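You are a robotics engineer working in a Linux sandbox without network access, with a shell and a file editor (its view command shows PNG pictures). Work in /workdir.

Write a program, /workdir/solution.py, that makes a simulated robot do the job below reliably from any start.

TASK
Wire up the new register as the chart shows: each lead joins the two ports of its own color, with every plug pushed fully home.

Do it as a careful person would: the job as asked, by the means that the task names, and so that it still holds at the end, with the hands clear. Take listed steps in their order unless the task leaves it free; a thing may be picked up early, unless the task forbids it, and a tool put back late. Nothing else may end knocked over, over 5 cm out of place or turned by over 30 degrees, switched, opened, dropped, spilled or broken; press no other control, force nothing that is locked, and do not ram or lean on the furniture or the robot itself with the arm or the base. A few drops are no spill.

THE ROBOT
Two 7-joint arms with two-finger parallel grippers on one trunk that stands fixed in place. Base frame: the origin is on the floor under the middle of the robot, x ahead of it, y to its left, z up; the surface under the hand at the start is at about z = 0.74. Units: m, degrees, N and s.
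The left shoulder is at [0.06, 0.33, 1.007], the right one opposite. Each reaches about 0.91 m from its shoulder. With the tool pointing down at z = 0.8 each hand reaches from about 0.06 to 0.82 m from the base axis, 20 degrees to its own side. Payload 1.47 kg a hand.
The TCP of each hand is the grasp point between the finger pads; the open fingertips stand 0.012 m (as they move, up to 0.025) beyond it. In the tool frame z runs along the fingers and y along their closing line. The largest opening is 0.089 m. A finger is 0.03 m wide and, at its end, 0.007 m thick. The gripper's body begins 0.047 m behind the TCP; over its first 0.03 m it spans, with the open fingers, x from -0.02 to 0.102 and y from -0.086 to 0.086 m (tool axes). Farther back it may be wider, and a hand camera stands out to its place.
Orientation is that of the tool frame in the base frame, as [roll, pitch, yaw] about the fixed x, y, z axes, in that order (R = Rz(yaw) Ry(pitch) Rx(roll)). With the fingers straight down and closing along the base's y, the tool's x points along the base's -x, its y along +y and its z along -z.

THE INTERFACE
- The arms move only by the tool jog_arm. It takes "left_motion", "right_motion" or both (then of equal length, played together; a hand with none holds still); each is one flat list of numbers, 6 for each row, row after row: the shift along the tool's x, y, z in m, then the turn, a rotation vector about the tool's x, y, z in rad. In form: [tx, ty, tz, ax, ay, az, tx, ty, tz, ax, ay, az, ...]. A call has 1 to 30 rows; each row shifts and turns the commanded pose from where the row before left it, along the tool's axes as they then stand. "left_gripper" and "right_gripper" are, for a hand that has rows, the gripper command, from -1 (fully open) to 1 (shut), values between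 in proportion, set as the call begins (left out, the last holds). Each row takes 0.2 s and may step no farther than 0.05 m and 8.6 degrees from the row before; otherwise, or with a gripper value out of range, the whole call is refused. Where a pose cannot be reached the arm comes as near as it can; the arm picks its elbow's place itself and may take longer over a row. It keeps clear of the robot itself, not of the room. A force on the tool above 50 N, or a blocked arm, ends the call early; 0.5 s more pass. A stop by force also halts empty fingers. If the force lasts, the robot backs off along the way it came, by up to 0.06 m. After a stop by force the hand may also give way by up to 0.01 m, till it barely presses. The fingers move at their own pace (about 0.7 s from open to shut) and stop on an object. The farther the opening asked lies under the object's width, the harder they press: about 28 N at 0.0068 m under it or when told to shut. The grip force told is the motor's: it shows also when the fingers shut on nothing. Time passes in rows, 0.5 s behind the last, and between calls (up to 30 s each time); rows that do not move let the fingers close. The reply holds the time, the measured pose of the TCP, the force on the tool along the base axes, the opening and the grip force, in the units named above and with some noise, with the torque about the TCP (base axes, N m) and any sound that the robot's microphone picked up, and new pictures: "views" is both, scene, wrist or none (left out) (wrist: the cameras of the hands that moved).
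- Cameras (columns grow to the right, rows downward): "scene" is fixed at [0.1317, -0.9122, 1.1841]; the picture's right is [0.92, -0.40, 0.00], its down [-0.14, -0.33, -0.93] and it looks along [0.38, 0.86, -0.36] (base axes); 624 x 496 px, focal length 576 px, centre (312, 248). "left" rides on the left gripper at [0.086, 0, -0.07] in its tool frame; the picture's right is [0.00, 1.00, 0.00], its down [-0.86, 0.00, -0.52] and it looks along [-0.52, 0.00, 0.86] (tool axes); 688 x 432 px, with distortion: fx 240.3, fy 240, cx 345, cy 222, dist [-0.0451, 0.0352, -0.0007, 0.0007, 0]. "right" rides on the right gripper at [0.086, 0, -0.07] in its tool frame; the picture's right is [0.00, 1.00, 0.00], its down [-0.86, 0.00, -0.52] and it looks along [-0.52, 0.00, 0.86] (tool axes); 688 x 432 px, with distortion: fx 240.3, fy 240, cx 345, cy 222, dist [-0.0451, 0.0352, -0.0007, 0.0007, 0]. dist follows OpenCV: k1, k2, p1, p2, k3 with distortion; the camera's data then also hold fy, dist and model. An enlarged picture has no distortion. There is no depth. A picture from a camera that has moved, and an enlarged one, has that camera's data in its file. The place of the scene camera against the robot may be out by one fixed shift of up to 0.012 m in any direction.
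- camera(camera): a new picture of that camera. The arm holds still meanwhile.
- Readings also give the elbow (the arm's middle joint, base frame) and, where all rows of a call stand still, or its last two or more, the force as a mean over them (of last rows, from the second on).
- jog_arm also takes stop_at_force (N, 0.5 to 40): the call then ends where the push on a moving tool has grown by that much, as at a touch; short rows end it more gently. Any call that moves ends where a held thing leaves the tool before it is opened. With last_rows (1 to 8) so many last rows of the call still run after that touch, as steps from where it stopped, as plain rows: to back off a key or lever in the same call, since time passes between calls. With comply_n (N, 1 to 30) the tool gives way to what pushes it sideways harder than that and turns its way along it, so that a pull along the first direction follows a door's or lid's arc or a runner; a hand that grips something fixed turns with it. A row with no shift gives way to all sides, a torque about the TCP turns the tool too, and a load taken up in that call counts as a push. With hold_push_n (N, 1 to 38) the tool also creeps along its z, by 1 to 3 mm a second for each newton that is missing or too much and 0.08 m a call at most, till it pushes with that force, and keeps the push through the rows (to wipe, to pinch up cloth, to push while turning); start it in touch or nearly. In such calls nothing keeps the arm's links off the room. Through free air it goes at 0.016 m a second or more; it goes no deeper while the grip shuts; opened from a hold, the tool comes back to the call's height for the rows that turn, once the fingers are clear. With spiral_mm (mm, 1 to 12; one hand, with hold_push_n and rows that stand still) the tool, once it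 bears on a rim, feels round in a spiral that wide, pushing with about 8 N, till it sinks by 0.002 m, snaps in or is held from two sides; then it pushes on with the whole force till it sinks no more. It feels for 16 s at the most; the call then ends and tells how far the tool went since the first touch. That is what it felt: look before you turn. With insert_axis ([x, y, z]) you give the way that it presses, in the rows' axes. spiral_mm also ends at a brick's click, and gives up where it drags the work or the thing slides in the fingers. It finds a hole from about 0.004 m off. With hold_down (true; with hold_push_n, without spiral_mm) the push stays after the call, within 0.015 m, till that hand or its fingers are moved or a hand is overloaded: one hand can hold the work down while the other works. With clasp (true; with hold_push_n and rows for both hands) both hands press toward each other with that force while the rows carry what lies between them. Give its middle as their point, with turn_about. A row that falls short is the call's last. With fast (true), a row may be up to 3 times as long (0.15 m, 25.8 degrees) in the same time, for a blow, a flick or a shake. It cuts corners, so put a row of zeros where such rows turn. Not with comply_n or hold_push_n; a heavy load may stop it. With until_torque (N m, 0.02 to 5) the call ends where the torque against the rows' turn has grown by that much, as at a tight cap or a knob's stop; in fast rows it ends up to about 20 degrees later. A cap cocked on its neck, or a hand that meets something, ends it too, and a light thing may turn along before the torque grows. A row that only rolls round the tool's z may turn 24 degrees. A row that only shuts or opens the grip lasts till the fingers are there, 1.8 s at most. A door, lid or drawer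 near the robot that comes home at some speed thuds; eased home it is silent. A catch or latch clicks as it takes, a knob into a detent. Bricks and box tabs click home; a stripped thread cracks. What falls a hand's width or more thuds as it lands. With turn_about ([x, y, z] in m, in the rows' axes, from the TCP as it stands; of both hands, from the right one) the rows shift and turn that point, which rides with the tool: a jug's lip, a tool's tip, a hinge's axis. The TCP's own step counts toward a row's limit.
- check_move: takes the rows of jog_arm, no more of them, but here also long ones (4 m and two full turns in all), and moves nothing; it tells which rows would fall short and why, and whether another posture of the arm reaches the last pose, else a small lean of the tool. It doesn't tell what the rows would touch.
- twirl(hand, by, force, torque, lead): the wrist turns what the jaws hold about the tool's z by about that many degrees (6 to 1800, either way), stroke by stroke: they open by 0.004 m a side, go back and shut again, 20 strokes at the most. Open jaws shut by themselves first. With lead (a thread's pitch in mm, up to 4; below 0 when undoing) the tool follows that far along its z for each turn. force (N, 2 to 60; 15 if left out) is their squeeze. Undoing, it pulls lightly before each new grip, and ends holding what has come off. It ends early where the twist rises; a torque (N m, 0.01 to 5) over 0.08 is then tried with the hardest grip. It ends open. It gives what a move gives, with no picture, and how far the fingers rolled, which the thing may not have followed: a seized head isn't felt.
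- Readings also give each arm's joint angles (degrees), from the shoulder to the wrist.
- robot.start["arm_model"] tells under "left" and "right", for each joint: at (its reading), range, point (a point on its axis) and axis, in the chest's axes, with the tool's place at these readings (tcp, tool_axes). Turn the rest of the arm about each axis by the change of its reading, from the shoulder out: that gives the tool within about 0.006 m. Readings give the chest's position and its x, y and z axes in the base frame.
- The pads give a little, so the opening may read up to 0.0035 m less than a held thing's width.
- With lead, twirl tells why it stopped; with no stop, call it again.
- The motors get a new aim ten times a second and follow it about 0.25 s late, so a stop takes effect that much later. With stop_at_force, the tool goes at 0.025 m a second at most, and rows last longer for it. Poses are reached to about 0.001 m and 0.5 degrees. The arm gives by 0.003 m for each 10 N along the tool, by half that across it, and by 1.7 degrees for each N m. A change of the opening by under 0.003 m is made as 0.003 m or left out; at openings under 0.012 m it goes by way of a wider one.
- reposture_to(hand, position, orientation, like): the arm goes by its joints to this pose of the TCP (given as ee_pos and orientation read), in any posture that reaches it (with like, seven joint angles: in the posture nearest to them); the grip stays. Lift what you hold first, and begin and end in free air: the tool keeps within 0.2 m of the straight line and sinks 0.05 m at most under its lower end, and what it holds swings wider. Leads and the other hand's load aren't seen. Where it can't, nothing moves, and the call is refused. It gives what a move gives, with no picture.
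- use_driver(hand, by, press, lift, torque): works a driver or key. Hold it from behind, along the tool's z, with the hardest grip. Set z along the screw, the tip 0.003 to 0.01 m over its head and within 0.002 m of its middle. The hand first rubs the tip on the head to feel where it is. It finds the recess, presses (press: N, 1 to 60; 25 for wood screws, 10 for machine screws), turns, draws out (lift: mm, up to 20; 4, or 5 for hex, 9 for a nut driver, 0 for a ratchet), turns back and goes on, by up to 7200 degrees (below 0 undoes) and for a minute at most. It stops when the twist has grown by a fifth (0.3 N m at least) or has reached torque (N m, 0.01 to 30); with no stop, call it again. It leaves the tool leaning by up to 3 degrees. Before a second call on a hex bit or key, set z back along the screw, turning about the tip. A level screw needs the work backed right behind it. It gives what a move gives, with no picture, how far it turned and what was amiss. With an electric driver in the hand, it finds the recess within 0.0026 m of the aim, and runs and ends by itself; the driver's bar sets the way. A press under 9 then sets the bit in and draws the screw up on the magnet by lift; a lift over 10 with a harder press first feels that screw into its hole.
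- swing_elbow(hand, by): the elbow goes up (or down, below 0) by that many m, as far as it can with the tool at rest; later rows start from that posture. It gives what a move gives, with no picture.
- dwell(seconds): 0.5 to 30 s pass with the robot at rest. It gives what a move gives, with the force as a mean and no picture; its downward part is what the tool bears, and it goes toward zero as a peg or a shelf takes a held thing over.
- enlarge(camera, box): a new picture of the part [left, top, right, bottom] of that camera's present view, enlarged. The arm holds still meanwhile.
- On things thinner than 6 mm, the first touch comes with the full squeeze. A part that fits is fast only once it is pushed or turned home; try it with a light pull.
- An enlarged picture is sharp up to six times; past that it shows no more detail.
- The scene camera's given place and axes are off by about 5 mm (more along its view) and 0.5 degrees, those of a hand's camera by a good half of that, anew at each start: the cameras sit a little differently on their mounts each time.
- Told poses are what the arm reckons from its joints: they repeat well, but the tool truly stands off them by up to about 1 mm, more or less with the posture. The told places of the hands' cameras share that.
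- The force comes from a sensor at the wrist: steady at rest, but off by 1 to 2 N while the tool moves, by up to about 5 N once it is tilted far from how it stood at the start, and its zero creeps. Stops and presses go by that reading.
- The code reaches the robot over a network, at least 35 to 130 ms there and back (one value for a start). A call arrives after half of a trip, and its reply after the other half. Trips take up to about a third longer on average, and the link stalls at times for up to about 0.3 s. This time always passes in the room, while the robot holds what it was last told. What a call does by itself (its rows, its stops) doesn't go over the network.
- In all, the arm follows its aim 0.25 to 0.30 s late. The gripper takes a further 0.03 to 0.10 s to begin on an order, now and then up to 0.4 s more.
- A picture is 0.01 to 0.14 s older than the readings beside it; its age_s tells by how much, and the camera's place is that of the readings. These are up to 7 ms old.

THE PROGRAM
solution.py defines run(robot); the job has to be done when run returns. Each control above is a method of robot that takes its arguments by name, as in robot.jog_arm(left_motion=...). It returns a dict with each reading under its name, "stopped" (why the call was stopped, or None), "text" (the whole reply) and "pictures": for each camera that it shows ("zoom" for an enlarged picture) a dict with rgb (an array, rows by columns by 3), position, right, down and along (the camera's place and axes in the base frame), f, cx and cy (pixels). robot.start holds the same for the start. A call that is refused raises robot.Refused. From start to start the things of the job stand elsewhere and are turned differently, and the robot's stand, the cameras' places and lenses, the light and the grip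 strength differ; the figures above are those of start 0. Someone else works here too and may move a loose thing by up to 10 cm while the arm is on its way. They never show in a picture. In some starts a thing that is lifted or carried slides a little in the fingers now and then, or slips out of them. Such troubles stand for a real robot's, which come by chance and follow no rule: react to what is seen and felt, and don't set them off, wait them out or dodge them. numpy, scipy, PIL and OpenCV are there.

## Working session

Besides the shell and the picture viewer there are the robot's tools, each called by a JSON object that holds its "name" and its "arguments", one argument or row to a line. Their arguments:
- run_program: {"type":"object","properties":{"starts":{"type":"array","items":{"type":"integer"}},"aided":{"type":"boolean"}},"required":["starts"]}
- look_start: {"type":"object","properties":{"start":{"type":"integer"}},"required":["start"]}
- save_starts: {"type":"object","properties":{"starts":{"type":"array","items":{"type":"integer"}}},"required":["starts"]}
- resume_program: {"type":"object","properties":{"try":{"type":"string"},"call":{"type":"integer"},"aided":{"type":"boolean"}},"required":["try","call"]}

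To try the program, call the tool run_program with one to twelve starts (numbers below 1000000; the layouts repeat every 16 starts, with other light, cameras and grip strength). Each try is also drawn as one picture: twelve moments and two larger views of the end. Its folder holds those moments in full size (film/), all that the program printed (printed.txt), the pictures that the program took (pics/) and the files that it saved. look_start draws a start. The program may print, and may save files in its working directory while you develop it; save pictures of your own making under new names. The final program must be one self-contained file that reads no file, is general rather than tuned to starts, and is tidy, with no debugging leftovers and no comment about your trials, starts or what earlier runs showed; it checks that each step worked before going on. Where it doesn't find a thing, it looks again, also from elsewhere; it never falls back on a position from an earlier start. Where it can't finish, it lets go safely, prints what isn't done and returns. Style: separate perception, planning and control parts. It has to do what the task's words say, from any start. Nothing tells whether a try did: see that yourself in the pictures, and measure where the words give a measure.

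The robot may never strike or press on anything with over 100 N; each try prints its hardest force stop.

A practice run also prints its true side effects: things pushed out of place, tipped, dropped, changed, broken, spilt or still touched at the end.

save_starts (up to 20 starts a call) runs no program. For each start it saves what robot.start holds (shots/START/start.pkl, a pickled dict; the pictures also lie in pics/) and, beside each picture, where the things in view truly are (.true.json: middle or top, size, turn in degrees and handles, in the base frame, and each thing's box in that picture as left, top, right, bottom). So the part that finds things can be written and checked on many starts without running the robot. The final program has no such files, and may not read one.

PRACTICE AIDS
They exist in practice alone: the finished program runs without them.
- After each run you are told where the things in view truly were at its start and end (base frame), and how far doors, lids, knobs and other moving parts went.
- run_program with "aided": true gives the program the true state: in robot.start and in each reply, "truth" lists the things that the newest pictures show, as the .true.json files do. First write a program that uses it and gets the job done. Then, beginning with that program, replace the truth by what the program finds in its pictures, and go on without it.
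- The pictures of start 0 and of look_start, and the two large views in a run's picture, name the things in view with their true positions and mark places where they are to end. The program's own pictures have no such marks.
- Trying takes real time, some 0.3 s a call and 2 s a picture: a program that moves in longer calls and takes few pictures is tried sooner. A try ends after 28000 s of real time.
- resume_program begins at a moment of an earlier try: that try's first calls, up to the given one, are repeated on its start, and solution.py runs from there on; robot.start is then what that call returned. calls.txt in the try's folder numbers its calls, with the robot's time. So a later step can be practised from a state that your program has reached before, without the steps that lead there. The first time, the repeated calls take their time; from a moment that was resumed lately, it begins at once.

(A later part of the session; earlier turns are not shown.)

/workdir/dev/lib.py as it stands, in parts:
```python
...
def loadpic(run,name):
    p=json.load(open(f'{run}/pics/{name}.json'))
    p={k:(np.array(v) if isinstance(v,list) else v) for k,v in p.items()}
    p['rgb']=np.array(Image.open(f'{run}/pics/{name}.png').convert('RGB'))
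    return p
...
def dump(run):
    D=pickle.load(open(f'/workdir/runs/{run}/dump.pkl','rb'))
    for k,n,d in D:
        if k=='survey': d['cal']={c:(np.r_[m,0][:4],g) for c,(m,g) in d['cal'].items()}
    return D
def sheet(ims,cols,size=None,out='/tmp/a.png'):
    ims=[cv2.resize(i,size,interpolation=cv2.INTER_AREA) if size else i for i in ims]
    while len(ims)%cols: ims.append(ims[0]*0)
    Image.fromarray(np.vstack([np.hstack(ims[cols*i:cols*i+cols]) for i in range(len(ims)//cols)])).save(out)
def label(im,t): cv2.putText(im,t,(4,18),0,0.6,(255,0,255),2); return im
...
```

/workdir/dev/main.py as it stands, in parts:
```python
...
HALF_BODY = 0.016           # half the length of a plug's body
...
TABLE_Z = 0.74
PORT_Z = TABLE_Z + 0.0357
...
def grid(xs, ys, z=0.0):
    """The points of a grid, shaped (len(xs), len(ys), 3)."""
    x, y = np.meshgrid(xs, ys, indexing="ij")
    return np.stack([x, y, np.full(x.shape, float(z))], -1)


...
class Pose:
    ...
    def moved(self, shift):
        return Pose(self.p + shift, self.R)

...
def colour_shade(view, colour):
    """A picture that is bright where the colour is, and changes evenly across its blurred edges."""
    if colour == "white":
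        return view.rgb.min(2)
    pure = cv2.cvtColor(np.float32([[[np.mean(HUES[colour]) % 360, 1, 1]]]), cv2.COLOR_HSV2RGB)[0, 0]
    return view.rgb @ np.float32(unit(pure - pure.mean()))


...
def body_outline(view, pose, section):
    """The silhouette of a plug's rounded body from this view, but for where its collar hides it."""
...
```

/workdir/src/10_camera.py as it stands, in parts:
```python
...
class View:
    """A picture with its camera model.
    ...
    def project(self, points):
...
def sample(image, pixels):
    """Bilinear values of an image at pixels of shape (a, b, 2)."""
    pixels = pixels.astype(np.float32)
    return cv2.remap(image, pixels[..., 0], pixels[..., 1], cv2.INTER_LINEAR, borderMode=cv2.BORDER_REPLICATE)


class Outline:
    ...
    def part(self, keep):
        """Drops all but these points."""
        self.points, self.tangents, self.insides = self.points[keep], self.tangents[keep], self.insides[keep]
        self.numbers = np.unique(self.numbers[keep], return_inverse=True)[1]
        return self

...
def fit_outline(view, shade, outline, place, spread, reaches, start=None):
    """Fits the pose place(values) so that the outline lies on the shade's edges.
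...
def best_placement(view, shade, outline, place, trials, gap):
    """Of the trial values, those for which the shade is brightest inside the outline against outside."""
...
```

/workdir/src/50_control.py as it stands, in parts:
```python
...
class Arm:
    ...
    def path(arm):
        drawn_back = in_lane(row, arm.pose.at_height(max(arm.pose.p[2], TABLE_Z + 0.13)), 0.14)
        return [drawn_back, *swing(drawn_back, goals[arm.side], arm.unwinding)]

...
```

```bash
cd /workdir; md5sum solution.py old/final_v19.py; ls runs | tail -9; ls runs/073_start1011 runs/073_start1011/film; ls runs/073_start1011/pics | sort -n | tail -6; grep -n -i "50 N\|above\|overload\|54" runs/073_start1011/calls.txt | grep -i "stop\|force" | cut -c1-260 | head -5; head -5 runs/073_start1011/calls.txt | cut -c1-250
```

```text
dfe41ee7457b4786017439fff000376b  solution.py
dfe41ee7457b4786017439fff000376b  old/final_v19.py
072_start237
073_start1008
073_start1009
073_start1010
073_start1011
073_start1012
073_start1013
073_start1014
073_start1015
runs/073_start1011:
calls.txt
film
film.png
pics
printed.txt
solution.py

runs/073_start1011/film:
00_0s.png
01_56s.png
02_82s.png
03_129s.png
04_190s.png
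05_278s.png
06_377s.png
07_584s.png
08_832s.png
09_1091s.png
10_1211s.png
11_1356s.png
643_right.json
643_right.png
782_left.json
782_left.png
783_right.json
783_right.png
1 1.5 s jog_arm
2 1.5 s enlarge
3 2.1 s enlarge
4 3.9 s jog_arm
5 4.0 s camera
```

View /workdir/runs/073_start1012/film.png

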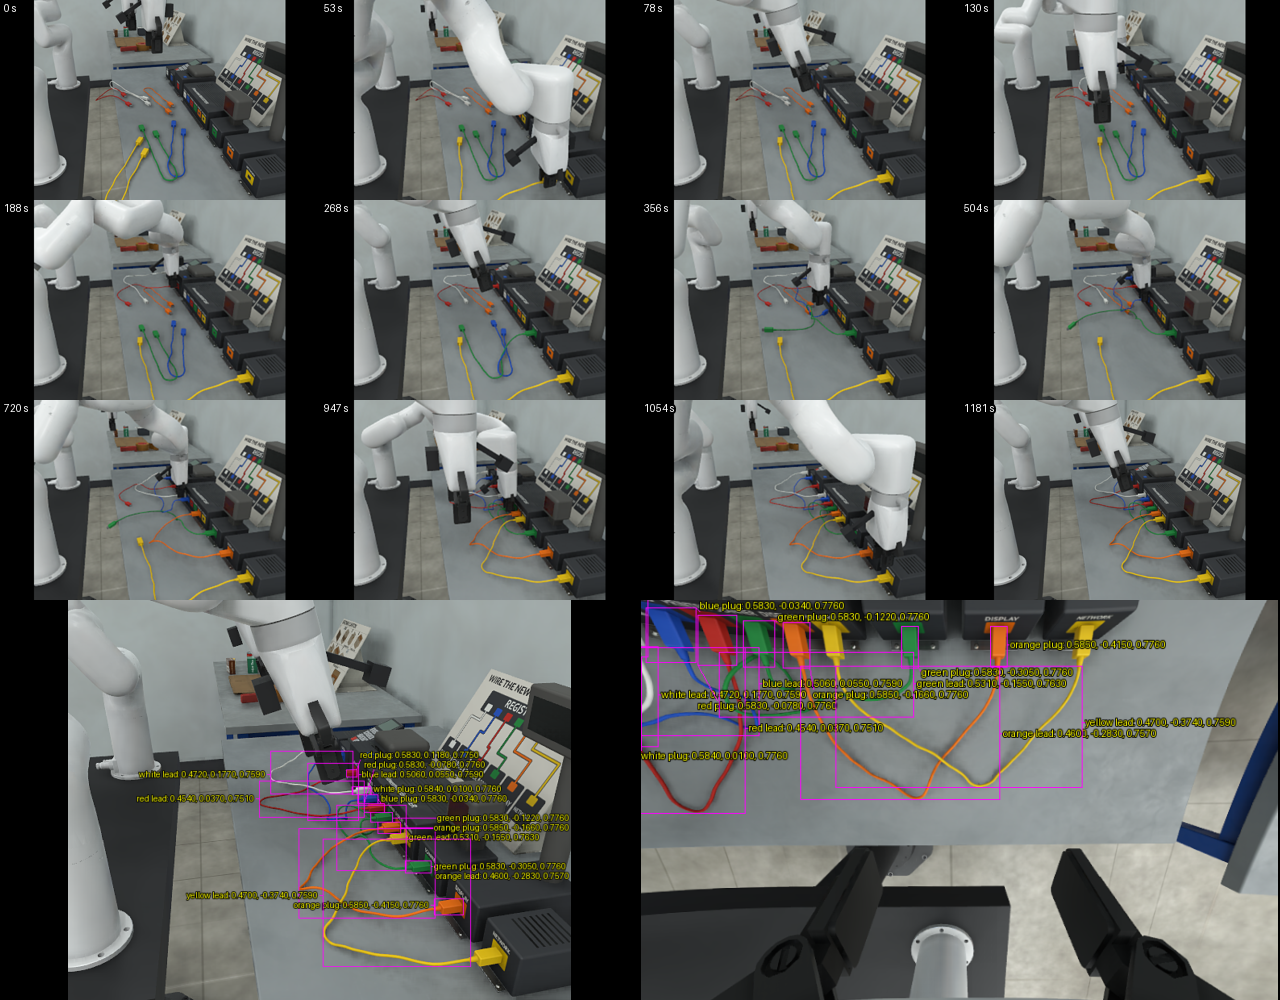

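```bash
cd /workdir && cat > dev/yel.py <<'E'
"""yel.py run : yellow plugs against the orange ones in the last right picture"""
import sys; sys.path.insert(0,'/workdir/dev')
from lib import *
# layout -> face x, y of the outer orange port
LAY={0:(.6,-.415),1:(.6,-.415),2:(.65,-.365),3:(.7,-.515),4:(.6,-.415),5:(.6,-.415),6:(.7,-.365),7:(.6,-.465),8:(.6,-.415),9:(.6,-.415),10:(.65,-.515),11:(.55,-.365),13:(.55,-.315),14:(.6,-.415),15:(.6,-.465)}
S=[d for k,n,d in dump('062_start220') if k=='survey'][0]; o=min((p for c,p,R in S['ports'] if c=='orange'),key=lambda p:p[1])
LAY[12]=(round(o[0]*20)/20,round((o[1]+.015)*20)/20-.015)
ys=sorted(p[1]-o[1] for c,p,R in S['ports'] if c=='yellow')
ims=[]
for d in sorted(g for a in sys.argv[1:] for g in glob.glob(f'/workdir/runs/{a}*')):
    n=int(d.split('start')[1]); face,y0=LAY[n%16]
    name=max((os.path.basename(f)[:-4] for f in glob.glob(d+'/pics/*_right.png')),key=lambda s:int(s.split('_')[0]))
    p=loadpic(d,name); v=View(p); out=[]
    for c,y in (('yellow',y0+ys[0]),('orange',y0),('yellow',y0+ys[1]),('orange',y0+.249)):
        seat=Pose(np.array([face-HALF_BODY,y,PORT_Z])); sh=colour_shade(v,c)
        ol=body_outline(v,seat,(.017,.014)); ol.part(ol.points[:,0]<0.0)
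        place=lambda q: seat.moved(np.r_[q,0]); st=np.arange(-.014,.0141,.001)
        s=best_placement(v,sh,ol,place,itertools.product(st,st),1.2)
        q,f=fit_outline(v,sh,ol,place,(.01,.01),(2,2),s); out.append((y,q[0]*1000))
    out=np.array(out); line=np.polyfit(out[[1,3],0],out[[1,3],1],1)
    print(n,name,'yellow minus orange line, mm:',(out[[0,2],1]-np.polyval(line,out[[0,2],0])).round(1))
    im=sample(v.rgb,v.project(grid(np.arange(face+.03,face-.06,-.0006),np.arange(y0+.28,y0-.14,-.0006),PORT_Z+.007)))
    ims.append(label(np.ascontiguousarray(np.clip(im*110/np.median(im),0,255).astype('u1')),str(n)))
sheet(ims,2)
E
python dev/yel.py 073; grep -v -E "^[0-9]+ [0-9.]+ s [a-z_]+$" runs/073_start1011/calls.txt | grep -v "as much as was asked" | cut -c1-200 | head
```

```text
1008 664_right yellow minus orange line, mm: [-0.2  0.4]
1009 915_right yellow minus orange line, mm: [-0.5  0.3]
1010 618_right yellow minus orange line, mm: [-0.7  0.3]
1011 783_right yellow minus orange line, mm: [-0.6  0. ]
1012 708_right yellow minus orange line, mm: [-0.3  0.1]
1013 640_right yellow minus orange line, mm: [-0.3 -0.1]
1014 707_right yellow minus orange line, mm: [-0.3 -0.2]
1015 603_right yellow minus orange line, mm: [-0.1  0.2]Traceback (most recent call last):
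  File "/workdir/dev/yel.py", line 24, in <module>
    sheet(ims,2)
    ~~~~~^^^^^^^
  File "/workdir/dev/lib.py", line 46, in sheet
    Image.fromarray(np.vstack([np.hstack(ims[cols*i:cols*i+cols]) for i in range(len(ims)//cols)])).save(out)
                               ~~~~~~~~~^^^^^^^^^^^^^^^^^^^^^^^^^
    return _nx.concatenate(arrs, 1, dtype=dtype, casting=casting)
           ~~~~~~~~~~~~~~~^^^^^^^^^^^^^^^^^^^^^^^^^^^^^^^^^^^^^^^
ValueError: all the input array dimensions except for the concatenation axis must match exactly, but along dimension 0, the array at index 0 has size 150 and the array at index 1 has size 151
```

View /tmp/a.png

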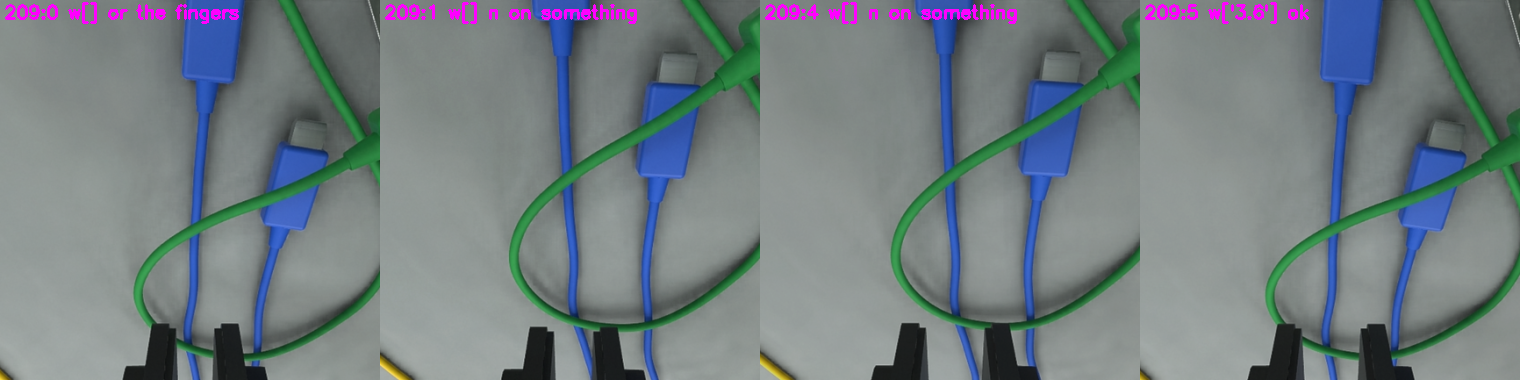

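```bash
cd /workdir && sed -i 's/^sheet(ims,2)/sheet(ims,2,(700,150))/' dev/yel.py && python dev/yel.py 073 >/dev/null; awk '{$1="";$2="";print}' runs/073_start1011/calls.txt | sort | uniq -c | sort -rn | cut -c1-160 | head
```

```text
    571   s jog_arm
     51   s enlarge
     50   s camera
     47   s check_move
     11   s reposture_to
```

View /tmp/a.png

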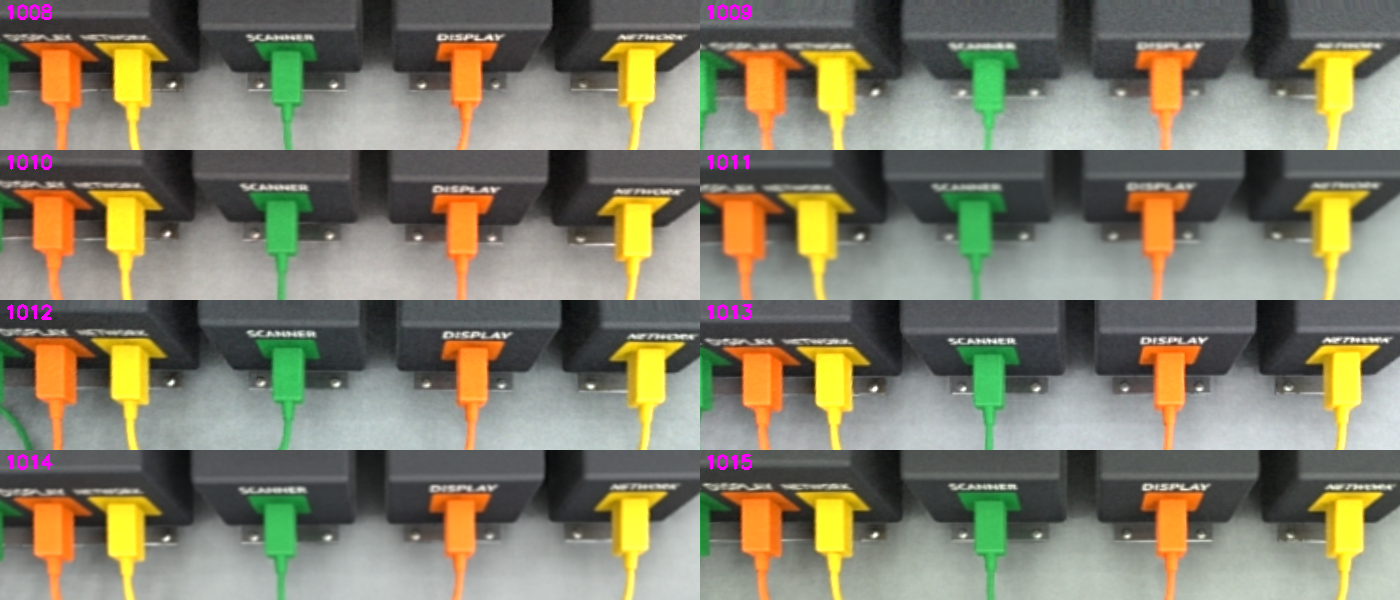

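{"name": "run_program", "arguments": {
  "starts": [1016,1017,1018,1019,1020,1021,1022,1023]
}}

```text
start 1016: the program ran to its end; ended at 1146 s after 620 calls; force stops 0; side effects: none; picture: runs/074_start1016/film.png
truly, at the start (base frame, m): white lead middle [0.457, 0.093, 0.743]; white plug middle [0.389, -0.061, 0.746], turned 162.0 degrees; white plug middle [0.442, -0.022, 0.746], turned 162.0 degrees; blue lead middle [0.504, -0.37, 0.743]; blue plug middle [0.486, -0.203, 0.745], turned 0.0 degrees; blue plug middle [0.525, -0.257, 0.745], turned 0.0 degrees; red lead middle [0.345, 0.127, 0.743]; red plug middle [0.343, -0.042, 0.745], turned -175.0 degrees; red plug middle [0.377, 0.015, 0.745], turned -175.0 degrees; green lead middle [0.478, -0.247, 0.743]; green plug middle [0.488, -0.081, 0.745], turned -4.0 degrees; green plug middle [0.524, -0.138, 0.745], turned -4.0 degrees; orange lead middle [0.54, 0.17, 0.743]; orange plug middle [0.502, 0.003, 0.747], turned 173.0 degrees; orange plug middle [0.547, 0.052, 0.747], turned 173.0 degrees; yellow lead middle [0.326, -0.334, 0.743]
truly, at the end (base frame, m): white lead middle [0.486, 0.17, 0.759]; white plug middle [0.584, 0.01, 0.776], turned -90.0 degrees; white plug middle [0.584, 0.325, 0.776], turned -90.0 degrees; blue lead middle [0.463, 0.082, 0.763]; blue plug middle [0.583, 0.235, 0.775], turned -90.0 degrees; blue plug middle [0.583, -0.034, 0.776], turned -90.0 degrees; red lead middle [0.455, 0.045, 0.753]; red plug middle [0.583, -0.078, 0.776], turned -90.0 degrees; red plug middle [0.583, 0.118, 0.776], turned -90.0 degrees; green lead middle [0.452, -0.23, 0.753]; green plug middle [0.583, -0.122, 0.776], turned -90.0 degrees; green plug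 middle [0.583, -0.305, 0.776], turned -90.0 degrees; orange lead middle [0.457, -0.28, 0.754]; orange plug middle [0.585, -0.415, 0.776], turned -90.0 degrees; orange plug middle [0.585, -0.166, 0.776], turned -90.0 degrees; yellow lead middle [0.47, -0.373, 0.757]
All leads are plugged in and pressed home.

start 1017: the program ran to its end; ended at 1213 s after 658 calls; force stops 0; side effects: none; picture: runs/074_start1017/film.png
truly, at the start (base frame, m): white lead middle [0.448, 0.19, 0.744]; white plug middle [0.433, 0.023, 0.746], turned -175.0 degrees; white plug middle [0.472, 0.077, 0.747], turned 178.0 degrees; blue lead middle [0.478, -0.266, 0.743]; blue plug middle [0.486, -0.097, 0.745], turned -23.0 degrees; blue plug middle [0.501, -0.162, 0.745], turned -23.0 degrees; red lead middle [0.358, 0.135, 0.743]; red plug middle [0.341, -0.033, 0.745], turned 180.0 degrees; red plug middle [0.38, 0.021, 0.745], turned 180.0 degrees; green lead middle [0.433, -0.304, 0.743]; green plug middle [0.414, -0.136, 0.745], turned 1.0 degrees; green plug middle [0.454, -0.19, 0.745], turned 1.0 degrees; orange lead middle [0.488, 0.155, 0.743]; orange plug middle [0.531, -0.008, 0.747], turned -161.0 degrees; orange plug middle [0.548, 0.051, 0.747], turned -159.0 degrees; yellow lead middle [0.323, -0.327, 0.743]
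truly, at the end (base frame, m): white lead middle [0.474, 0.173, 0.755]; white plug middle [0.584, 0.01, 0.776], turned -90.0 degrees; white plug middle [0.584, 0.325, 0.776], turned -90.0 degrees; blue lead middle [0.473, 0.066, 0.765]; blue plug middle [0.584, 0.235, 0.776], turned -90.0 degrees; blue plug middle [0.583, -0.034, 0.776], turned -90.0 degrees; red lead middle [0.454, 0.039, 0.753]; red plug middle [0.583, -0.078, 0.776], turned -90.0 degrees; red plug middle [0.583, 0.118, 0.776], turned -90.0 degrees; green lead middle [0.461, -0.197, 0.755]; green plug middle [0.583, -0.305, 0.775], turned -90.0 degrees; green plug middle [0.583, -0.122, 0.776], turned -90.0 degrees; orange lead middle [0.457, -0.279, 0.754]; orange plug middle [0.585, -0.415, 0.776], turned -90.0 degrees; orange plug middle [0.585, -0.166, 0.776], turned -90.0 degrees; yellow lead middle [0.47, -0.372, 0.757]
blue lead: a finger came down on something; looking again.
white lead: it was held back on the way; looking again.
All leads are plugged in and pressed home.

start 1018: the program ran to its end; ended at 1196 s after 633 calls; force stops 0; side effects: none; picture: runs/074_start1018/film.png
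truly, at the start (base frame, m): white lead middle [0.411, 0.015, 0.745]; white plug middle [0.473, -0.134, 0.746], turned -161.0 degrees; white plug middle [0.478, -0.085, 0.746], turned -152.0 degrees; blue lead middle [0.568, -0.502, 0.743]; blue plug middle [0.557, -0.334, 0.745], turned -2.0 degrees; blue plug middle [0.594, -0.389, 0.745], turned -2.0 degrees; red lead middle [0.379, -0.012, 0.744]; red plug middle [0.368, -0.181, 0.745], turned -178.0 degrees; red plug middle [0.404, -0.125, 0.745], turned -176.0 degrees; green lead middle [0.475, -0.419, 0.743]; green plug middle [0.465, -0.251, 0.745], turned 2.0 degrees; green plug middle [0.498, -0.305, 0.745], turned -7.0 degrees; orange lead middle [0.574, 0.108, 0.743]; orange plug middle [0.576, -0.063, 0.747], turned -173.0 degrees; orange plug middle [0.608, -0.005, 0.747], turned -173.0 degrees; yellow lead middle [0.375, -0.435, 0.743]
truly, at the end (base frame, m): white lead middle [0.559, 0.075, 0.759]; white plug middle [0.634, -0.09, 0.776], turned -90.0 degrees; white plug middle [0.634, 0.225, 0.776], turned -90.0 degrees; blue lead middle [0.524, -0.038, 0.766]; blue plug middle [0.633, 0.135, 0.776], turned -90.0 degrees; blue plug middle [0.633, -0.134, 0.776], turned -90.0 degrees; red lead middle [0.507, -0.065, 0.762]; red plug middle [0.633, -0.178, 0.776], turned -90.0 degrees; red plug middle [0.633, 0.018, 0.776], turned -90.0 degrees; green lead middle [0.501, -0.331, 0.754]; green plug middle [0.633, -0.222, 0.776], turned -90.0 degrees; green plug middle [0.633, -0.405, 0.775], turned -90.0 degrees; orange lead middle [0.508, -0.378, 0.755]; orange plug middle [0.635, -0.515, 0.776], turned -90.0 degrees; orange plug middle [0.635, -0.266, 0.776], turned -90.0 degrees; yellow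 lead middle [0.52, -0.473, 0.757]
orange lead: it was held back on the way; looking again.
orange lead: the plug lies on its side; looking again.
All leads are plugged in and pressed home.

start 1019: the program ran to its end; ended at 1072 s after 664 calls; force stops 0; side effects: none; picture: runs/074_start1019/film.png
truly, at the start (base frame, m): white lead middle [0.375, 0.254, 0.743]; white plug middle [0.372, 0.085, 0.746], turned -175.0 degrees; white plug middle [0.406, 0.142, 0.746], turned -175.0 degrees; blue lead middle [0.479, -0.367, 0.743]; blue plug middle [0.458, -0.201, 0.745], turned 1.0 degrees; blue plug middle [0.498, -0.251, 0.745], turned 1.0 degrees; red lead middle [0.312, 0.075, 0.743]; red plug middle [0.283, -0.091, 0.745], turned 176.0 degrees; red plug middle [0.326, -0.04, 0.745], turned 176.0 degrees; green lead middle [0.455, -0.233, 0.743]; green plug middle [0.436, -0.065, 0.745], turned 1.0 degrees; green plug middle [0.476, -0.119, 0.745], turned 1.0 degrees; orange lead middle [0.468, 0.203, 0.743]; orange plug middle [0.456, 0.033, 0.747], turned -178.0 degrees; orange plug middle [0.493, 0.088, 0.747], turned -178.0 degrees; yellow lead middle [0.313, -0.335, 0.743]
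truly, at the end (base frame, m): white lead middle [0.421, 0.222, 0.756]; white plug middle [0.534, 0.06, 0.776], turned -90.0 degrees; white plug middle [0.534, 0.375, 0.776], turned -89.0 degrees; blue lead middle [0.445, 0.1, 0.757]; blue plug middle [0.533, 0.285, 0.776], turned -90.0 degrees; blue plug middle [0.533, 0.016, 0.775], turned -90.0 degrees; red lead middle [0.404, 0.092, 0.754]; red plug middle [0.533, -0.028, 0.776], turned -90.0 degrees; red plug middle [0.533, 0.168, 0.775], turned -90.0 degrees; green lead middle [0.417, -0.133, 0.753]; green plug middle [0.533, -0.072, 0.776], turned -90.0 degrees; green plug middle [0.533, -0.255, 0.776], turned -90.0 degrees; orange lead middle [0.408, -0.23, 0.755]; orange plug middle [0.535, -0.365, 0.776], turned -90.0 degrees; orange plug middle [0.535, -0.116, 0.775], turned -90.0 degrees; yellow lead middle [0.42, -0.322, 0.757]
All leads are plugged in and pressed home.

start 1020: the program ran to its end; ended at 1063 s after 622 calls; force stops 0; side effects: none; picture: runs/074_start1020/film.png
truly, at the start (base frame, m): white lead middle [0.35, 0.121, 0.743]; white plug middle [0.34, -0.048, 0.746], turned -177.0 degrees; white plug middle [0.376, 0.008, 0.746], turned -177.0 degrees; blue lead middle [0.412, -0.325, 0.744]; blue plug middle [0.454, -0.159, 0.745], turned -24.0 degrees; blue plug middle [0.47, -0.231, 0.745], turned -8.0 degrees; red lead middle [0.291, 0.16, 0.743]; red plug middle [0.275, -0.008, 0.745], turned -179.0 degrees; red plug middle [0.314, 0.046, 0.745], turned -179.0 degrees; green lead middle [0.386, -0.34, 0.744]; green plug middle [0.367, -0.172, 0.745], turned -2.0 degrees; green plug middle [0.404, -0.227, 0.746], turned -2.0 degrees; orange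 lead middle [0.494, 0.134, 0.743]; orange plug middle [0.446, -0.027, 0.747], turned 163.0 degrees; orange plug middle [0.499, 0.014, 0.747], turned 163.0 degrees; yellow lead middle [0.254, -0.307, 0.742]
truly, at the end (base frame, m): white lead middle [0.419, 0.166, 0.756]; white plug middle [0.534, 0.01, 0.776], turned -90.0 degrees; white plug middle [0.534, 0.325, 0.776], turned -90.0 degrees; blue lead middle [0.437, 0.073, 0.76]; blue plug middle [0.533, 0.235, 0.776], turned -90.0 degrees; blue plug middle [0.533, -0.034, 0.775], turned -90.0 degrees; red lead middle [0.456, 0.007, 0.765]; red plug middle [0.533, -0.078, 0.776], turned -90.0 degrees; red plug middle [0.533, 0.118, 0.775], turned -90.0 degrees; green lead middle [0.426, -0.167, 0.754]; green plug middle [0.533, -0.122, 0.776], turned -90.0 degrees; green plug middle [0.533, -0.305, 0.776], turned -90.0 degrees; orange lead middle [0.415, -0.3, 0.756]; orange plug middle [0.535, -0.415, 0.776], turned -90.0 degrees; orange plug middle [0.535, -0.166, 0.776], turned -90.0 degrees; yellow lead middle [0.419, -0.365, 0.755]
All leads are plugged in and pressed home.

start 1021: the program ran to its end; ended at 2291 s after 1303 calls; force stops 1, the hardest at 50 N; side effects: none; picture: runs/074_start1021/film.png
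truly, at the start (base frame, m): white lead middle [0.395, 0.21, 0.743]; white plug middle [0.351, 0.047, 0.746], turned 171.0 degrees; white plug middle [0.398, 0.094, 0.746], turned 171.0 degrees; blue lead middle [0.41, -0.247, 0.744]; blue plug middle [0.477, -0.094, 0.746], turned -31.0 degrees; blue plug middle [0.489, -0.159, 0.746], turned -30.0 degrees; red lead middle [0.327, 0.306, 0.743]; red plug middle [0.31, 0.138, 0.745], turned 180.0 degrees; red plug middle [0.349, 0.192, 0.745], turned 180.0 degrees; green lead middle [0.426, -0.174, 0.743]; green plug middle [0.351, -0.024, 0.745], turned 21.0 degrees; green plug middle [0.407, -0.059, 0.745], turned 22.0 degrees; orange lead middle [0.437, 0.188, 0.743]; orange plug middle [0.429, 0.02, 0.747], turned -156.0 degrees; orange plug middle [0.443, 0.085, 0.747], turned -156.0 degrees; yellow lead middle [0.262, -0.241, 0.743]
truly, at the end (base frame, m): white lead middle [0.457, 0.264, 0.763]; white plug middle [0.534, 0.425, 0.776], turned -90.0 degrees; white plug middle [0.534, 0.11, 0.776], turned -90.0 degrees; blue lead middle [0.444, 0.184, 0.754]; blue plug middle [0.533, 0.335, 0.776], turned -90.0 degrees; blue plug middle [0.416, 0.033, 0.752], turned -170.0 degrees; red lead middle [0.426, 0.156, 0.753]; red plug middle [0.533, 0.022, 0.776], turned -90.0 degrees; red plug middle [0.533, 0.218, 0.775], turned -90.0 degrees; green lead middle [0.456, -0.045, 0.757]; green plug middle [0.533, -0.022, 0.776], turned 90.0 degrees; green plug middle [0.533, -0.205, 0.776], turned -90.0 degrees; orange lead middle [0.413, -0.168, 0.755]; orange plug middle [0.535, -0.315, 0.776], turned -90.0 degrees; orange plug middle [0.535, -0.066, 0.775], turned -90.0 degrees; yellow lead middle [0.42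, -0.272, 0.756]
.
blue lead: it is no longer where it lay; looking again.
blue lead: there is no room for the fingers; looking again.
blue lead: it is no longer where it lay; looking again.
blue lead: it is no longer where it lay; looking again.
blue lead: there is no room for the fingers; looking again.
blue lead: there is no room for the fingers; looking again.
blue lead: there is no room for the fingers; looking again.
blue lead: the fingers did not get a clean hold; looking again.
blue lead: it is no longer where it lay; looking again.
blue lead: it is no longer where it lay; looking again.
blue lead: it is no longer where it lay; looking again.
blue lead: a finger came down on something; looking again.
blue lead: it is no longer where it lay; looking again.
blue lead: it is no longer where it lay; looking again.
blue lead: it is no longer where it lay; looking again.
blue lead: it is no longer where it lay; looking again.
blue lead: it is no longer where it lay; looking again.
blue lead: a finger came down on something; looking again.
blue lead: it is no longer where it lay; looking again.
blue lead: the fingers did not get a clean hold; looking again.
blue lead: a finger came down on something; looking again.
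blue lead: it is no longer where it lay; looking again.
blue lead: it is no longer where it lay; looking again.
blue lead: it is no longer where it lay; looking again.
blue lead: it is no longer where it lay; looking again.
blue lead: it is no longer where it lay; looking again.
blue lead: it is no longer where it lay; looking again.
blue lead: it is no longer where it lay; looking again.
blue lead: the fingers did not get a clean hold; looking again.
blue lead: it was held back on the way; looking again.
blue lead: the fingers did not get a clean hold; looking again.
blue lead: the plug lies on its side; looking again.
blue lead: there is no room for the fingers; looking again.
blue lead: it is no longer where it lay; looking again.
blue lead: it is no longer where it lay; looking again.
blue lead: it is no longer where it lay; looking again.
blue lead: it is no longer where it lay; looking again.
blue lead: a finger came down on something; looking again.
blue lead: there is no room for the fingers; looking again.
blue lead: there is no room for the fingers; looking again.
blue lead: a finger came down on something; looking again.
orange lead: the hand did not get over it; it is still to be pressed home.
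Not done: the blue lead is not plugged in at both ends.

start 1022: the program ran to its end; ended at 1101 s after 602 calls; force stops 0; side effects: none; picture: runs/074_start1022/film.png
truly, at the start (base frame, m): white lead middle [0.388, 0.17, 0.743]; white plug middle [0.423, 0.005, 0.746], turned -162.0 degrees; white plug middle [0.443, 0.069, 0.746], turned -162.0 degrees; blue lead middle [0.46, -0.339, 0.743]; blue plug middle [0.511, -0.178, 0.745], turned -24.0 degrees; blue plug middle [0.525, -0.243, 0.745], turned -24.0 degrees; red lead middle [0.303, 0.182, 0.742]; red plug middle [0.346, 0.018, 0.745], turned -159.0 degrees; red plug middle [0.363, 0.083, 0.745], turned -159.0 degrees; green lead middle [0.354, -0.29, 0.743]; green plug middle [0.407, -0.132, 0.745], turned -21.0 degrees; green plug middle [0.423, -0.193, 0.745], turned -24.0 degrees; orange lead middle [0.51, 0.091, 0.743]; orange plug middle [0.479, -0.077, 0.747], turned 175.0 degrees; orange plug middle [0.522, -0.026, 0.747], turned 175.0 degrees; yellow lead middle [0.342, -0.374, 0.744]
truly, at the end (base frame, m): white lead middle [0.471, 0.164, 0.756]; white plug middle [0.584, 0.01, 0.776], turned -90.0 degrees; white plug middle [0.584, 0.325, 0.776], turned -89.0 degrees; blue lead middle [0.466, 0.104, 0.758]; blue plug middle [0.583, 0.235, 0.776], turned -90.0 degrees; blue plug middle [0.583, -0.034, 0.776], turned -90.0 degrees; red lead middle [0.455, 0.04, 0.753]; red plug middle [0.583, -0.078, 0.776], turned -90.0 degrees; red plug middle [0.583, 0.118, 0.776], turned -90.0 degrees; green lead middle [0.453, -0.236, 0.752]; green plug middle [0.583, -0.122, 0.776], turned -90.0 degrees; green plug middle [0.583, -0.305, 0.775], turned -90.0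 degrees; orange lead middle [0.462, -0.272, 0.756]; orange plug middle [0.585, -0.415, 0.776], turned -90.0 degrees; orange plug middle [0.585, -0.166, 0.776], turned -90.0 degrees; yellow lead middle [0.488, -0.356, 0.761]
green lead: it slipped out of the fingers; looking again.
All leads are plugged in and pressed home.

start 1023: the program ran to its end; ended at 1050 s after 601 calls; force stops 0; side effects: none; picture: runs/074_start1023/film.png
truly, at the start (base frame, m): white lead middle [0.419, 0.14, 0.743]; white plug middle [0.442, -0.027, 0.746], turned -166.0 degrees; white plug middle [0.467, 0.035, 0.746], turned -166.0 degrees; blue lead middle [0.519, -0.421, 0.743]; blue plug middle [0.504, -0.253, 0.745], turned -1.0 degrees; blue plug middle [0.542, -0.308, 0.745], turned -1.0 degrees; red lead middle [0.346, 0.054, 0.743]; red plug middle [0.332, -0.114, 0.745], turned -179.0 degrees; red plug middle [0.37, -0.059, 0.745], turned -179.0 degrees; green lead middle [0.415, -0.338, 0.743]; green plug middle [0.398, -0.17, 0.745], turned -12.0 degrees; green plug middle [0.425, -0.23, 0.745], turned -12.0 degrees; orange lead middle [0.534, 0.018, 0.743]; orange plug middle [0.525, -0.152, 0.747], turned -177.0 degrees; orange plug middle [0.562, -0.096, 0.747], turned -177.0 degrees; yellow lead middle [0.371, -0.399, 0.743]
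truly, at the end (base frame, m): white lead middle [0.472, 0.122, 0.754]; white plug middle [0.584, -0.04, 0.776], turned -90.0 degrees; white plug middle [0.584, 0.275, 0.776], turned -90.0 degrees; blue lead middle [0.462, 0.041, 0.757]; blue plug middle [0.583, 0.185, 0.776], turned -90.0 degrees; blue plug middle [0.583, -0.084, 0.776], turned -90.0 degrees; red lead middle [0.454, -0.011, 0.753]; red plug middle [0.583, -0.128, 0.776], turned -90.0 degrees; red plug middle [0.583, 0.068, 0.776], turned -90.0 degrees; green lead middle [0.457, -0.297, 0.756]; green plug middle [0.583, -0.172, 0.776], turned -90.0 degrees; green plug middle [0.583, -0.355, 0.776], turned -90.0 degrees; orange lead middle [0.458, -0.329, 0.755]; orange plug middle [0.585, -0.465, 0.776], turned -90.0 degrees; orange plug middle [0.585, -0.216, 0.775], turned -90.0 degrees; yellow lead middle [0.47, -0.423, 0.758]
All leads are plugged in and pressed home.
```

```bash
cd /workdir && python dev/yel.py 074; cp /tmp/a.png /tmp/b.png; head -22 runs/074_start1021/printed.txt; wc -l runs/074_start1021/printed.txt; ls runs/074_start1021/pics/*.png | xargs -n1 basename | sort -n | sed 's/.png//; s/_left/L/; s/_right/R/; s/_zoom/z/' | tr '\n' ' '
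```

```text
1016 671_right yellow minus orange line, mm: [-0.3  0.1]
1017 710_right yellow minus orange line, mm: [0.  0.1]
1018 686_right yellow minus orange line, mm: [-0.6  0.2]
1019 714_right yellow minus orange line, mm: [-0.7  0.2]
1020 671_right yellow minus orange line, mm: [-0.3  0.2]
1021 1368_right yellow minus orange line, mm: [-0.4  0.2]
1022 651_right yellow minus orange line, mm: [-0.4 -0. ]
1023 650_right yellow minus orange line, mm: [-0.9  0.3]
blue lead: the fingers did not get a clean hold; looking again.
blue lead: it slipped out of the fingers; looking again.
blue lead: the plug lies on its side; looking again.
blue lead: the fingers did not get a clean hold; looking again.
blue lead: it is no longer where it lay; looking again.
blue lead: it is no longer where it lay; looking again.
blue lead: it is no longer where it lay; looking again.
blue lead: there is no room for the fingers; looking again.
blue lead: it is no longer where it lay; looking again.
blue lead: it is no longer where it lay; looking again.
blue lead: there is no room for the fingers; looking again.
blue lead: there is no room for the fingers; looking again.
blue lead: there is no room for the fingers; looking again.
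blue lead: the fingers did not get a clean hold; looking again.
blue lead: it is no longer where it lay; looking again.
blue lead: it is no longer where it lay; looking again.
blue lead: it is no longer where it lay; looking again.
blue lead: a finger came down on something; looking again.
blue lead: it is no longer where it lay; looking again.
blue lead: it is no longer where it lay; looking again.
blue lead: it is no longer where it lay; looking again.
blue lead: it is no longer where it lay; looking again.
49 runs/074_start1021/printed.txt
000L 000R 000_scene 002z 003z 005L 006R 009L 010R 014z 019z 024z 050L 051R 055z 063z 068z 098L 099R 103z 108z 112z 139L 140R 144z 148z 153z 174L 175R 179z 183z 188z 211L 212R 219z 228L 229R 236z 251L 252R 256z 266L 267R 270z 297L 298R 301z 303L 304R 308z 314z 318z 338L 339R 345z 356L 357R 361z 365z 368z 395L 396R 399z 402L 403R 406z 409L 410R 416z 418z 420L 421R 424z 426L 427R 430z 433L 434R 437z 441z 444z 472L 473R 476z 480z 483z 506L 507R 510z 512L 513R 519z 521z 523L 524R 528z 534z 537z 560L 561R 564z 568z 571z 595L 596R 602z 604z 606L 607R 610z 624L 625R 631z 633L 634R 640z 642L 643R 649z 662L 663R 669z 679L 680R 686z 697L 698R 701z 703L 704R 710z 712z 718L 719R 725z 728L 729R 736z 739L 740R 746z 758L 759R 766z 768L 769R 775z 777L 778R 784z 786L 787R 793z 795z 802L 803R 809z 820L 821R 827z 829L 830R 836z 850L 851R 857z 859z 866L 867R 874z 885L 886R 892z 907L 908R 914z 916L 917R 920z 922L 923R 929z 931L 932R 936z 940L 941R 947z 949L 950R 953z 956L 957R 963z 965L 966R 973z 982L 983R 989z 991z 1004L 1005R 1011z 1025L 1026R 1032z 1042L 1043R 1047z 1062L 1063R 1069z 1082L 1083R 1089z 1092L 1093R 1099z 1110L 1111R 1117z 1119L 1120R 1126z 1128L 1129R 1135z 1137L 1138R 1144z 1147L 1148R 1154z 1157z 1167L 1168R 1174z 1176z 1185L 1186R 1192z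 1194z 1196L 1197R 1203z 1205L 1206R 1212z 1214z 1221L 1222R 1367L 1368R 
```

View /tmp/b.png

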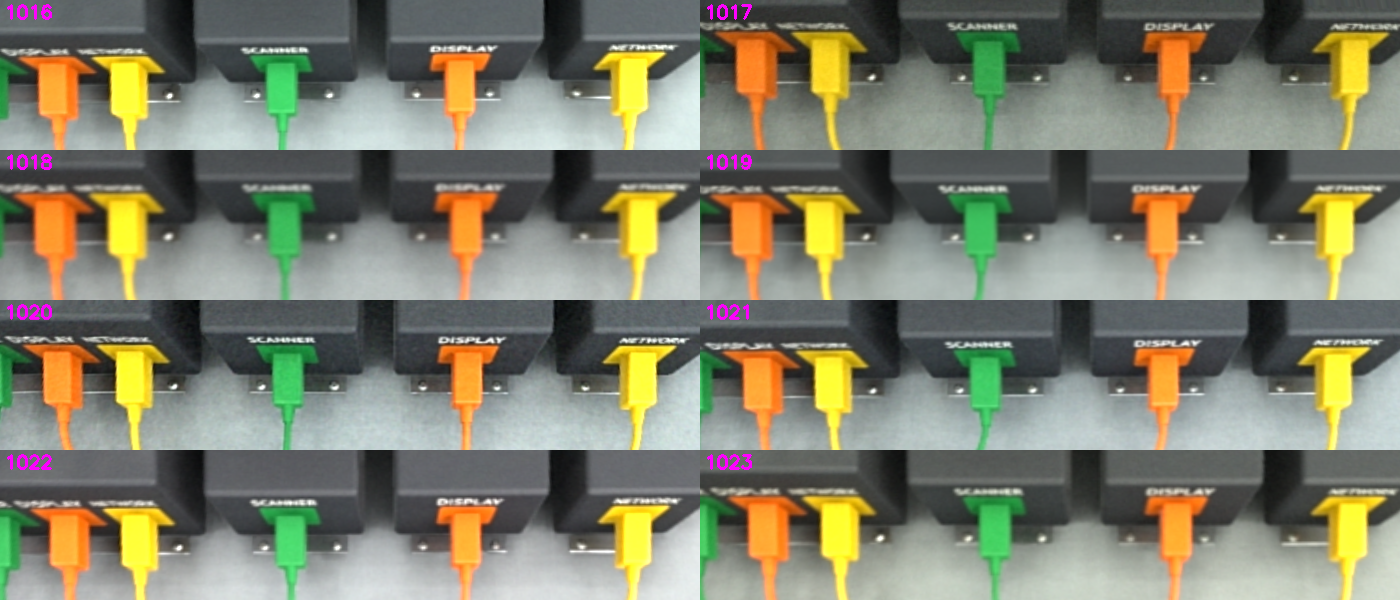

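```bash
cd /workdir && cat > /tmp/z.py <<'E'
import sys; sys.path.insert(0,'/workdir/dev')
from lib import *
d='/workdir/runs/074_start1021'
ims=[]
for n in sys.argv[2:]:
    im=loadpic(d,n+'_zoom')['rgb']; im=np.clip(im*(135/np.median(im)),0,255).astype('u1')
    h,w=im.shape[:2]; im=np.ascontiguousarray(im[:,(w-h)//2:(w+h)//2]); ims.append(label(cv2.resize(im,(330,330),interpolation=cv2.INTER_AREA),n))
sheet(ims,int(sys.argv[1]))
E
python /tmp/z.py 5 219 236 256 270 301 345 399 406 424 430 631 640 701 766 914
```

```text
(no output)
```

View /tmp/a.png

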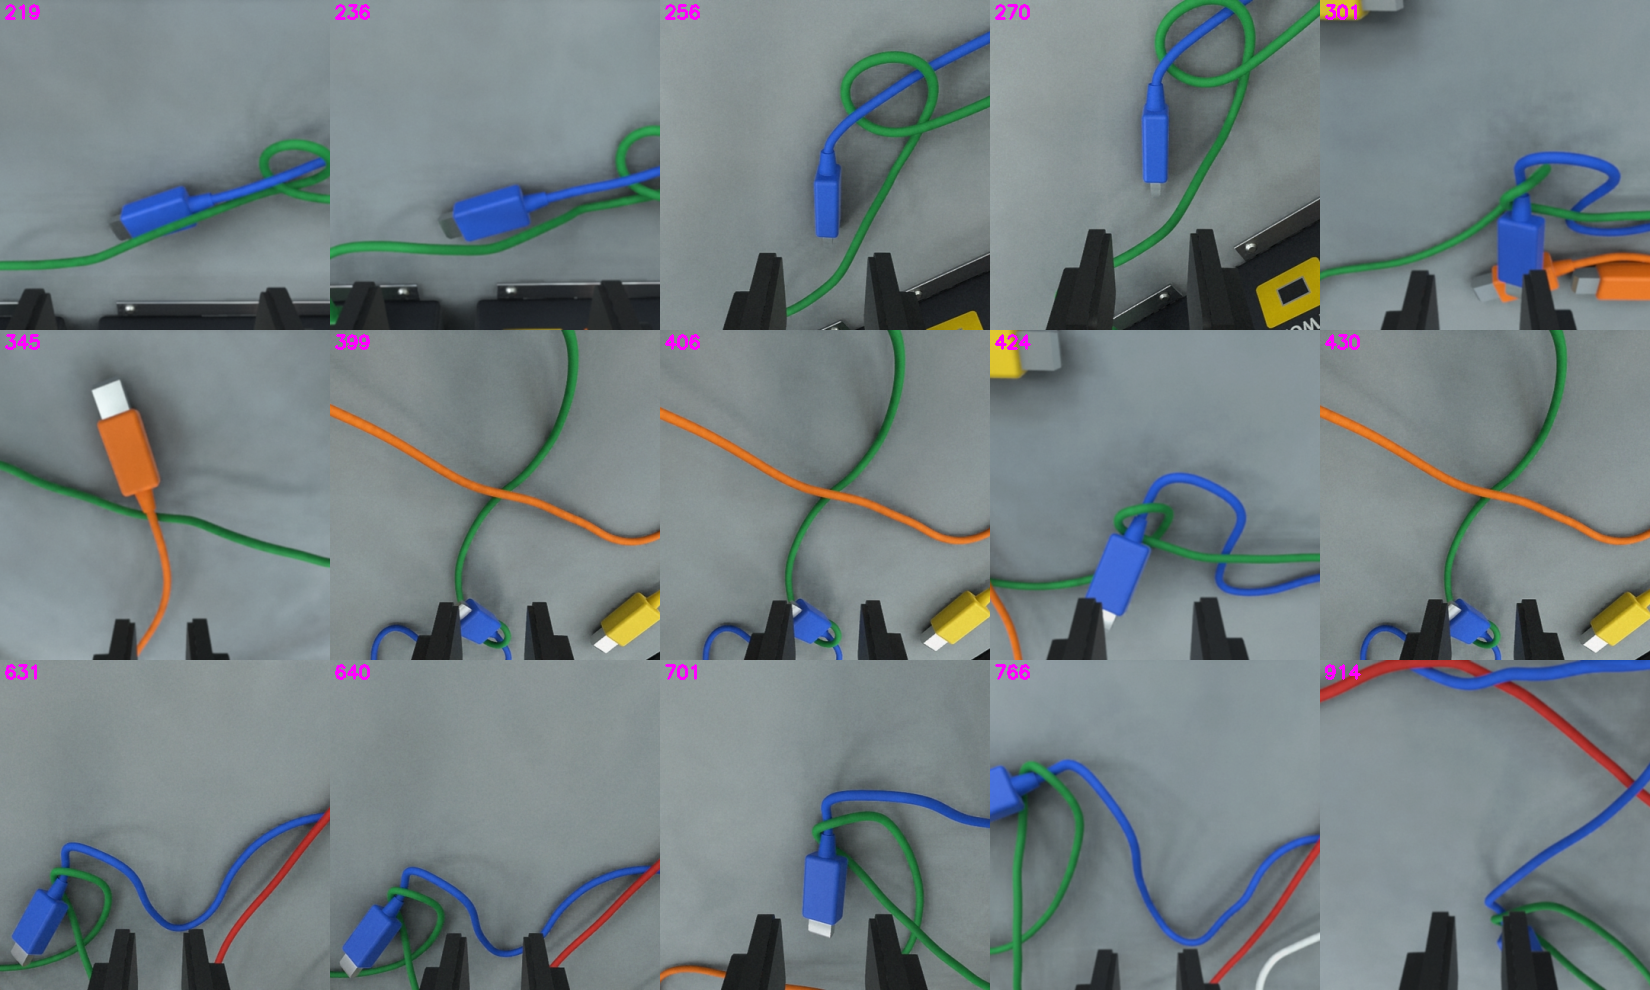

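```bash
cd /workdir && grep -n "camera\|enlarge" runs/074_start1021/calls.txt | sed -n 39,44p; sed -n 243,280p runs/074_start1021/calls.txt | tr '\n' ';'; cat > /tmp/z2.py <<'E'
import sys; sys.path.insert(0,'/workdir/dev')
from lib import *
d='/workdir/runs/074_start1021'
ims=[]
for n in sys.argv[2:]:
    v=View(loadpic(d,n)); im=sample(v.rgb,v.project(grid(np.linspace(.57,.25,400),np.linspace(.28,-.22,625),TABLE_Z+.005)))
    ims.append(label(np.ascontiguousarray(np.clip(im*130/np.median(im),0,255).astype('u1')),n))
sheet(ims,int(sys.argv[1]))
E
python /tmp/z2.py 3 175_right 212_right 267_right 298_right 625_right 1222_right
```

```text
230:230 448.9 s camera
231:231 449.1 s camera
234:234 459.2 s enlarge
258:258 546.8 s camera
259:259 546.9 s camera
262:262 556.9 s enlarge
243 488.6 s jog_arm;244 491.2 s jog_arm;245 492.4 s jog_arm;246 493.6 s jog_arm;247 495.6 s jog_arm;248 502.2 s jog_arm;249 505.4 s jog_arm;250 514.7 s jog_arm;251 521.1 s jog_arm;252 524.0 s jog_arm;253 525.2 s jog_arm;254 527.2 s jog_arm;255 536.5 s jog_arm;256 542.9 s jog_arm;257 546.8 s reposture_to;258 546.8 s camera;259 546.9 s camera;260 551.0 s check_move;261 556.9 s jog_arm;262 556.9 s enlarge;263 563.2 s jog_arm;264 563.3 s camera;265 563.4 s camera;266 567.2 s check_move;267 571.4 s jog_arm;268 571.4 s enlarge;269 573.3 s jog_arm;270 575.3 s jog_arm;271 578.3 s jog_arm;272 579.1 s jog_arm;273 580.3 s jog_arm;274 580.4 s enlarge;275 587.2 s jog_arm;276 620.6 s jog_arm;277 620.7 s enlarge;278 622.9 s jog_arm;279 623.7 s jog_arm;280 624.5 s jog_arm;
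```

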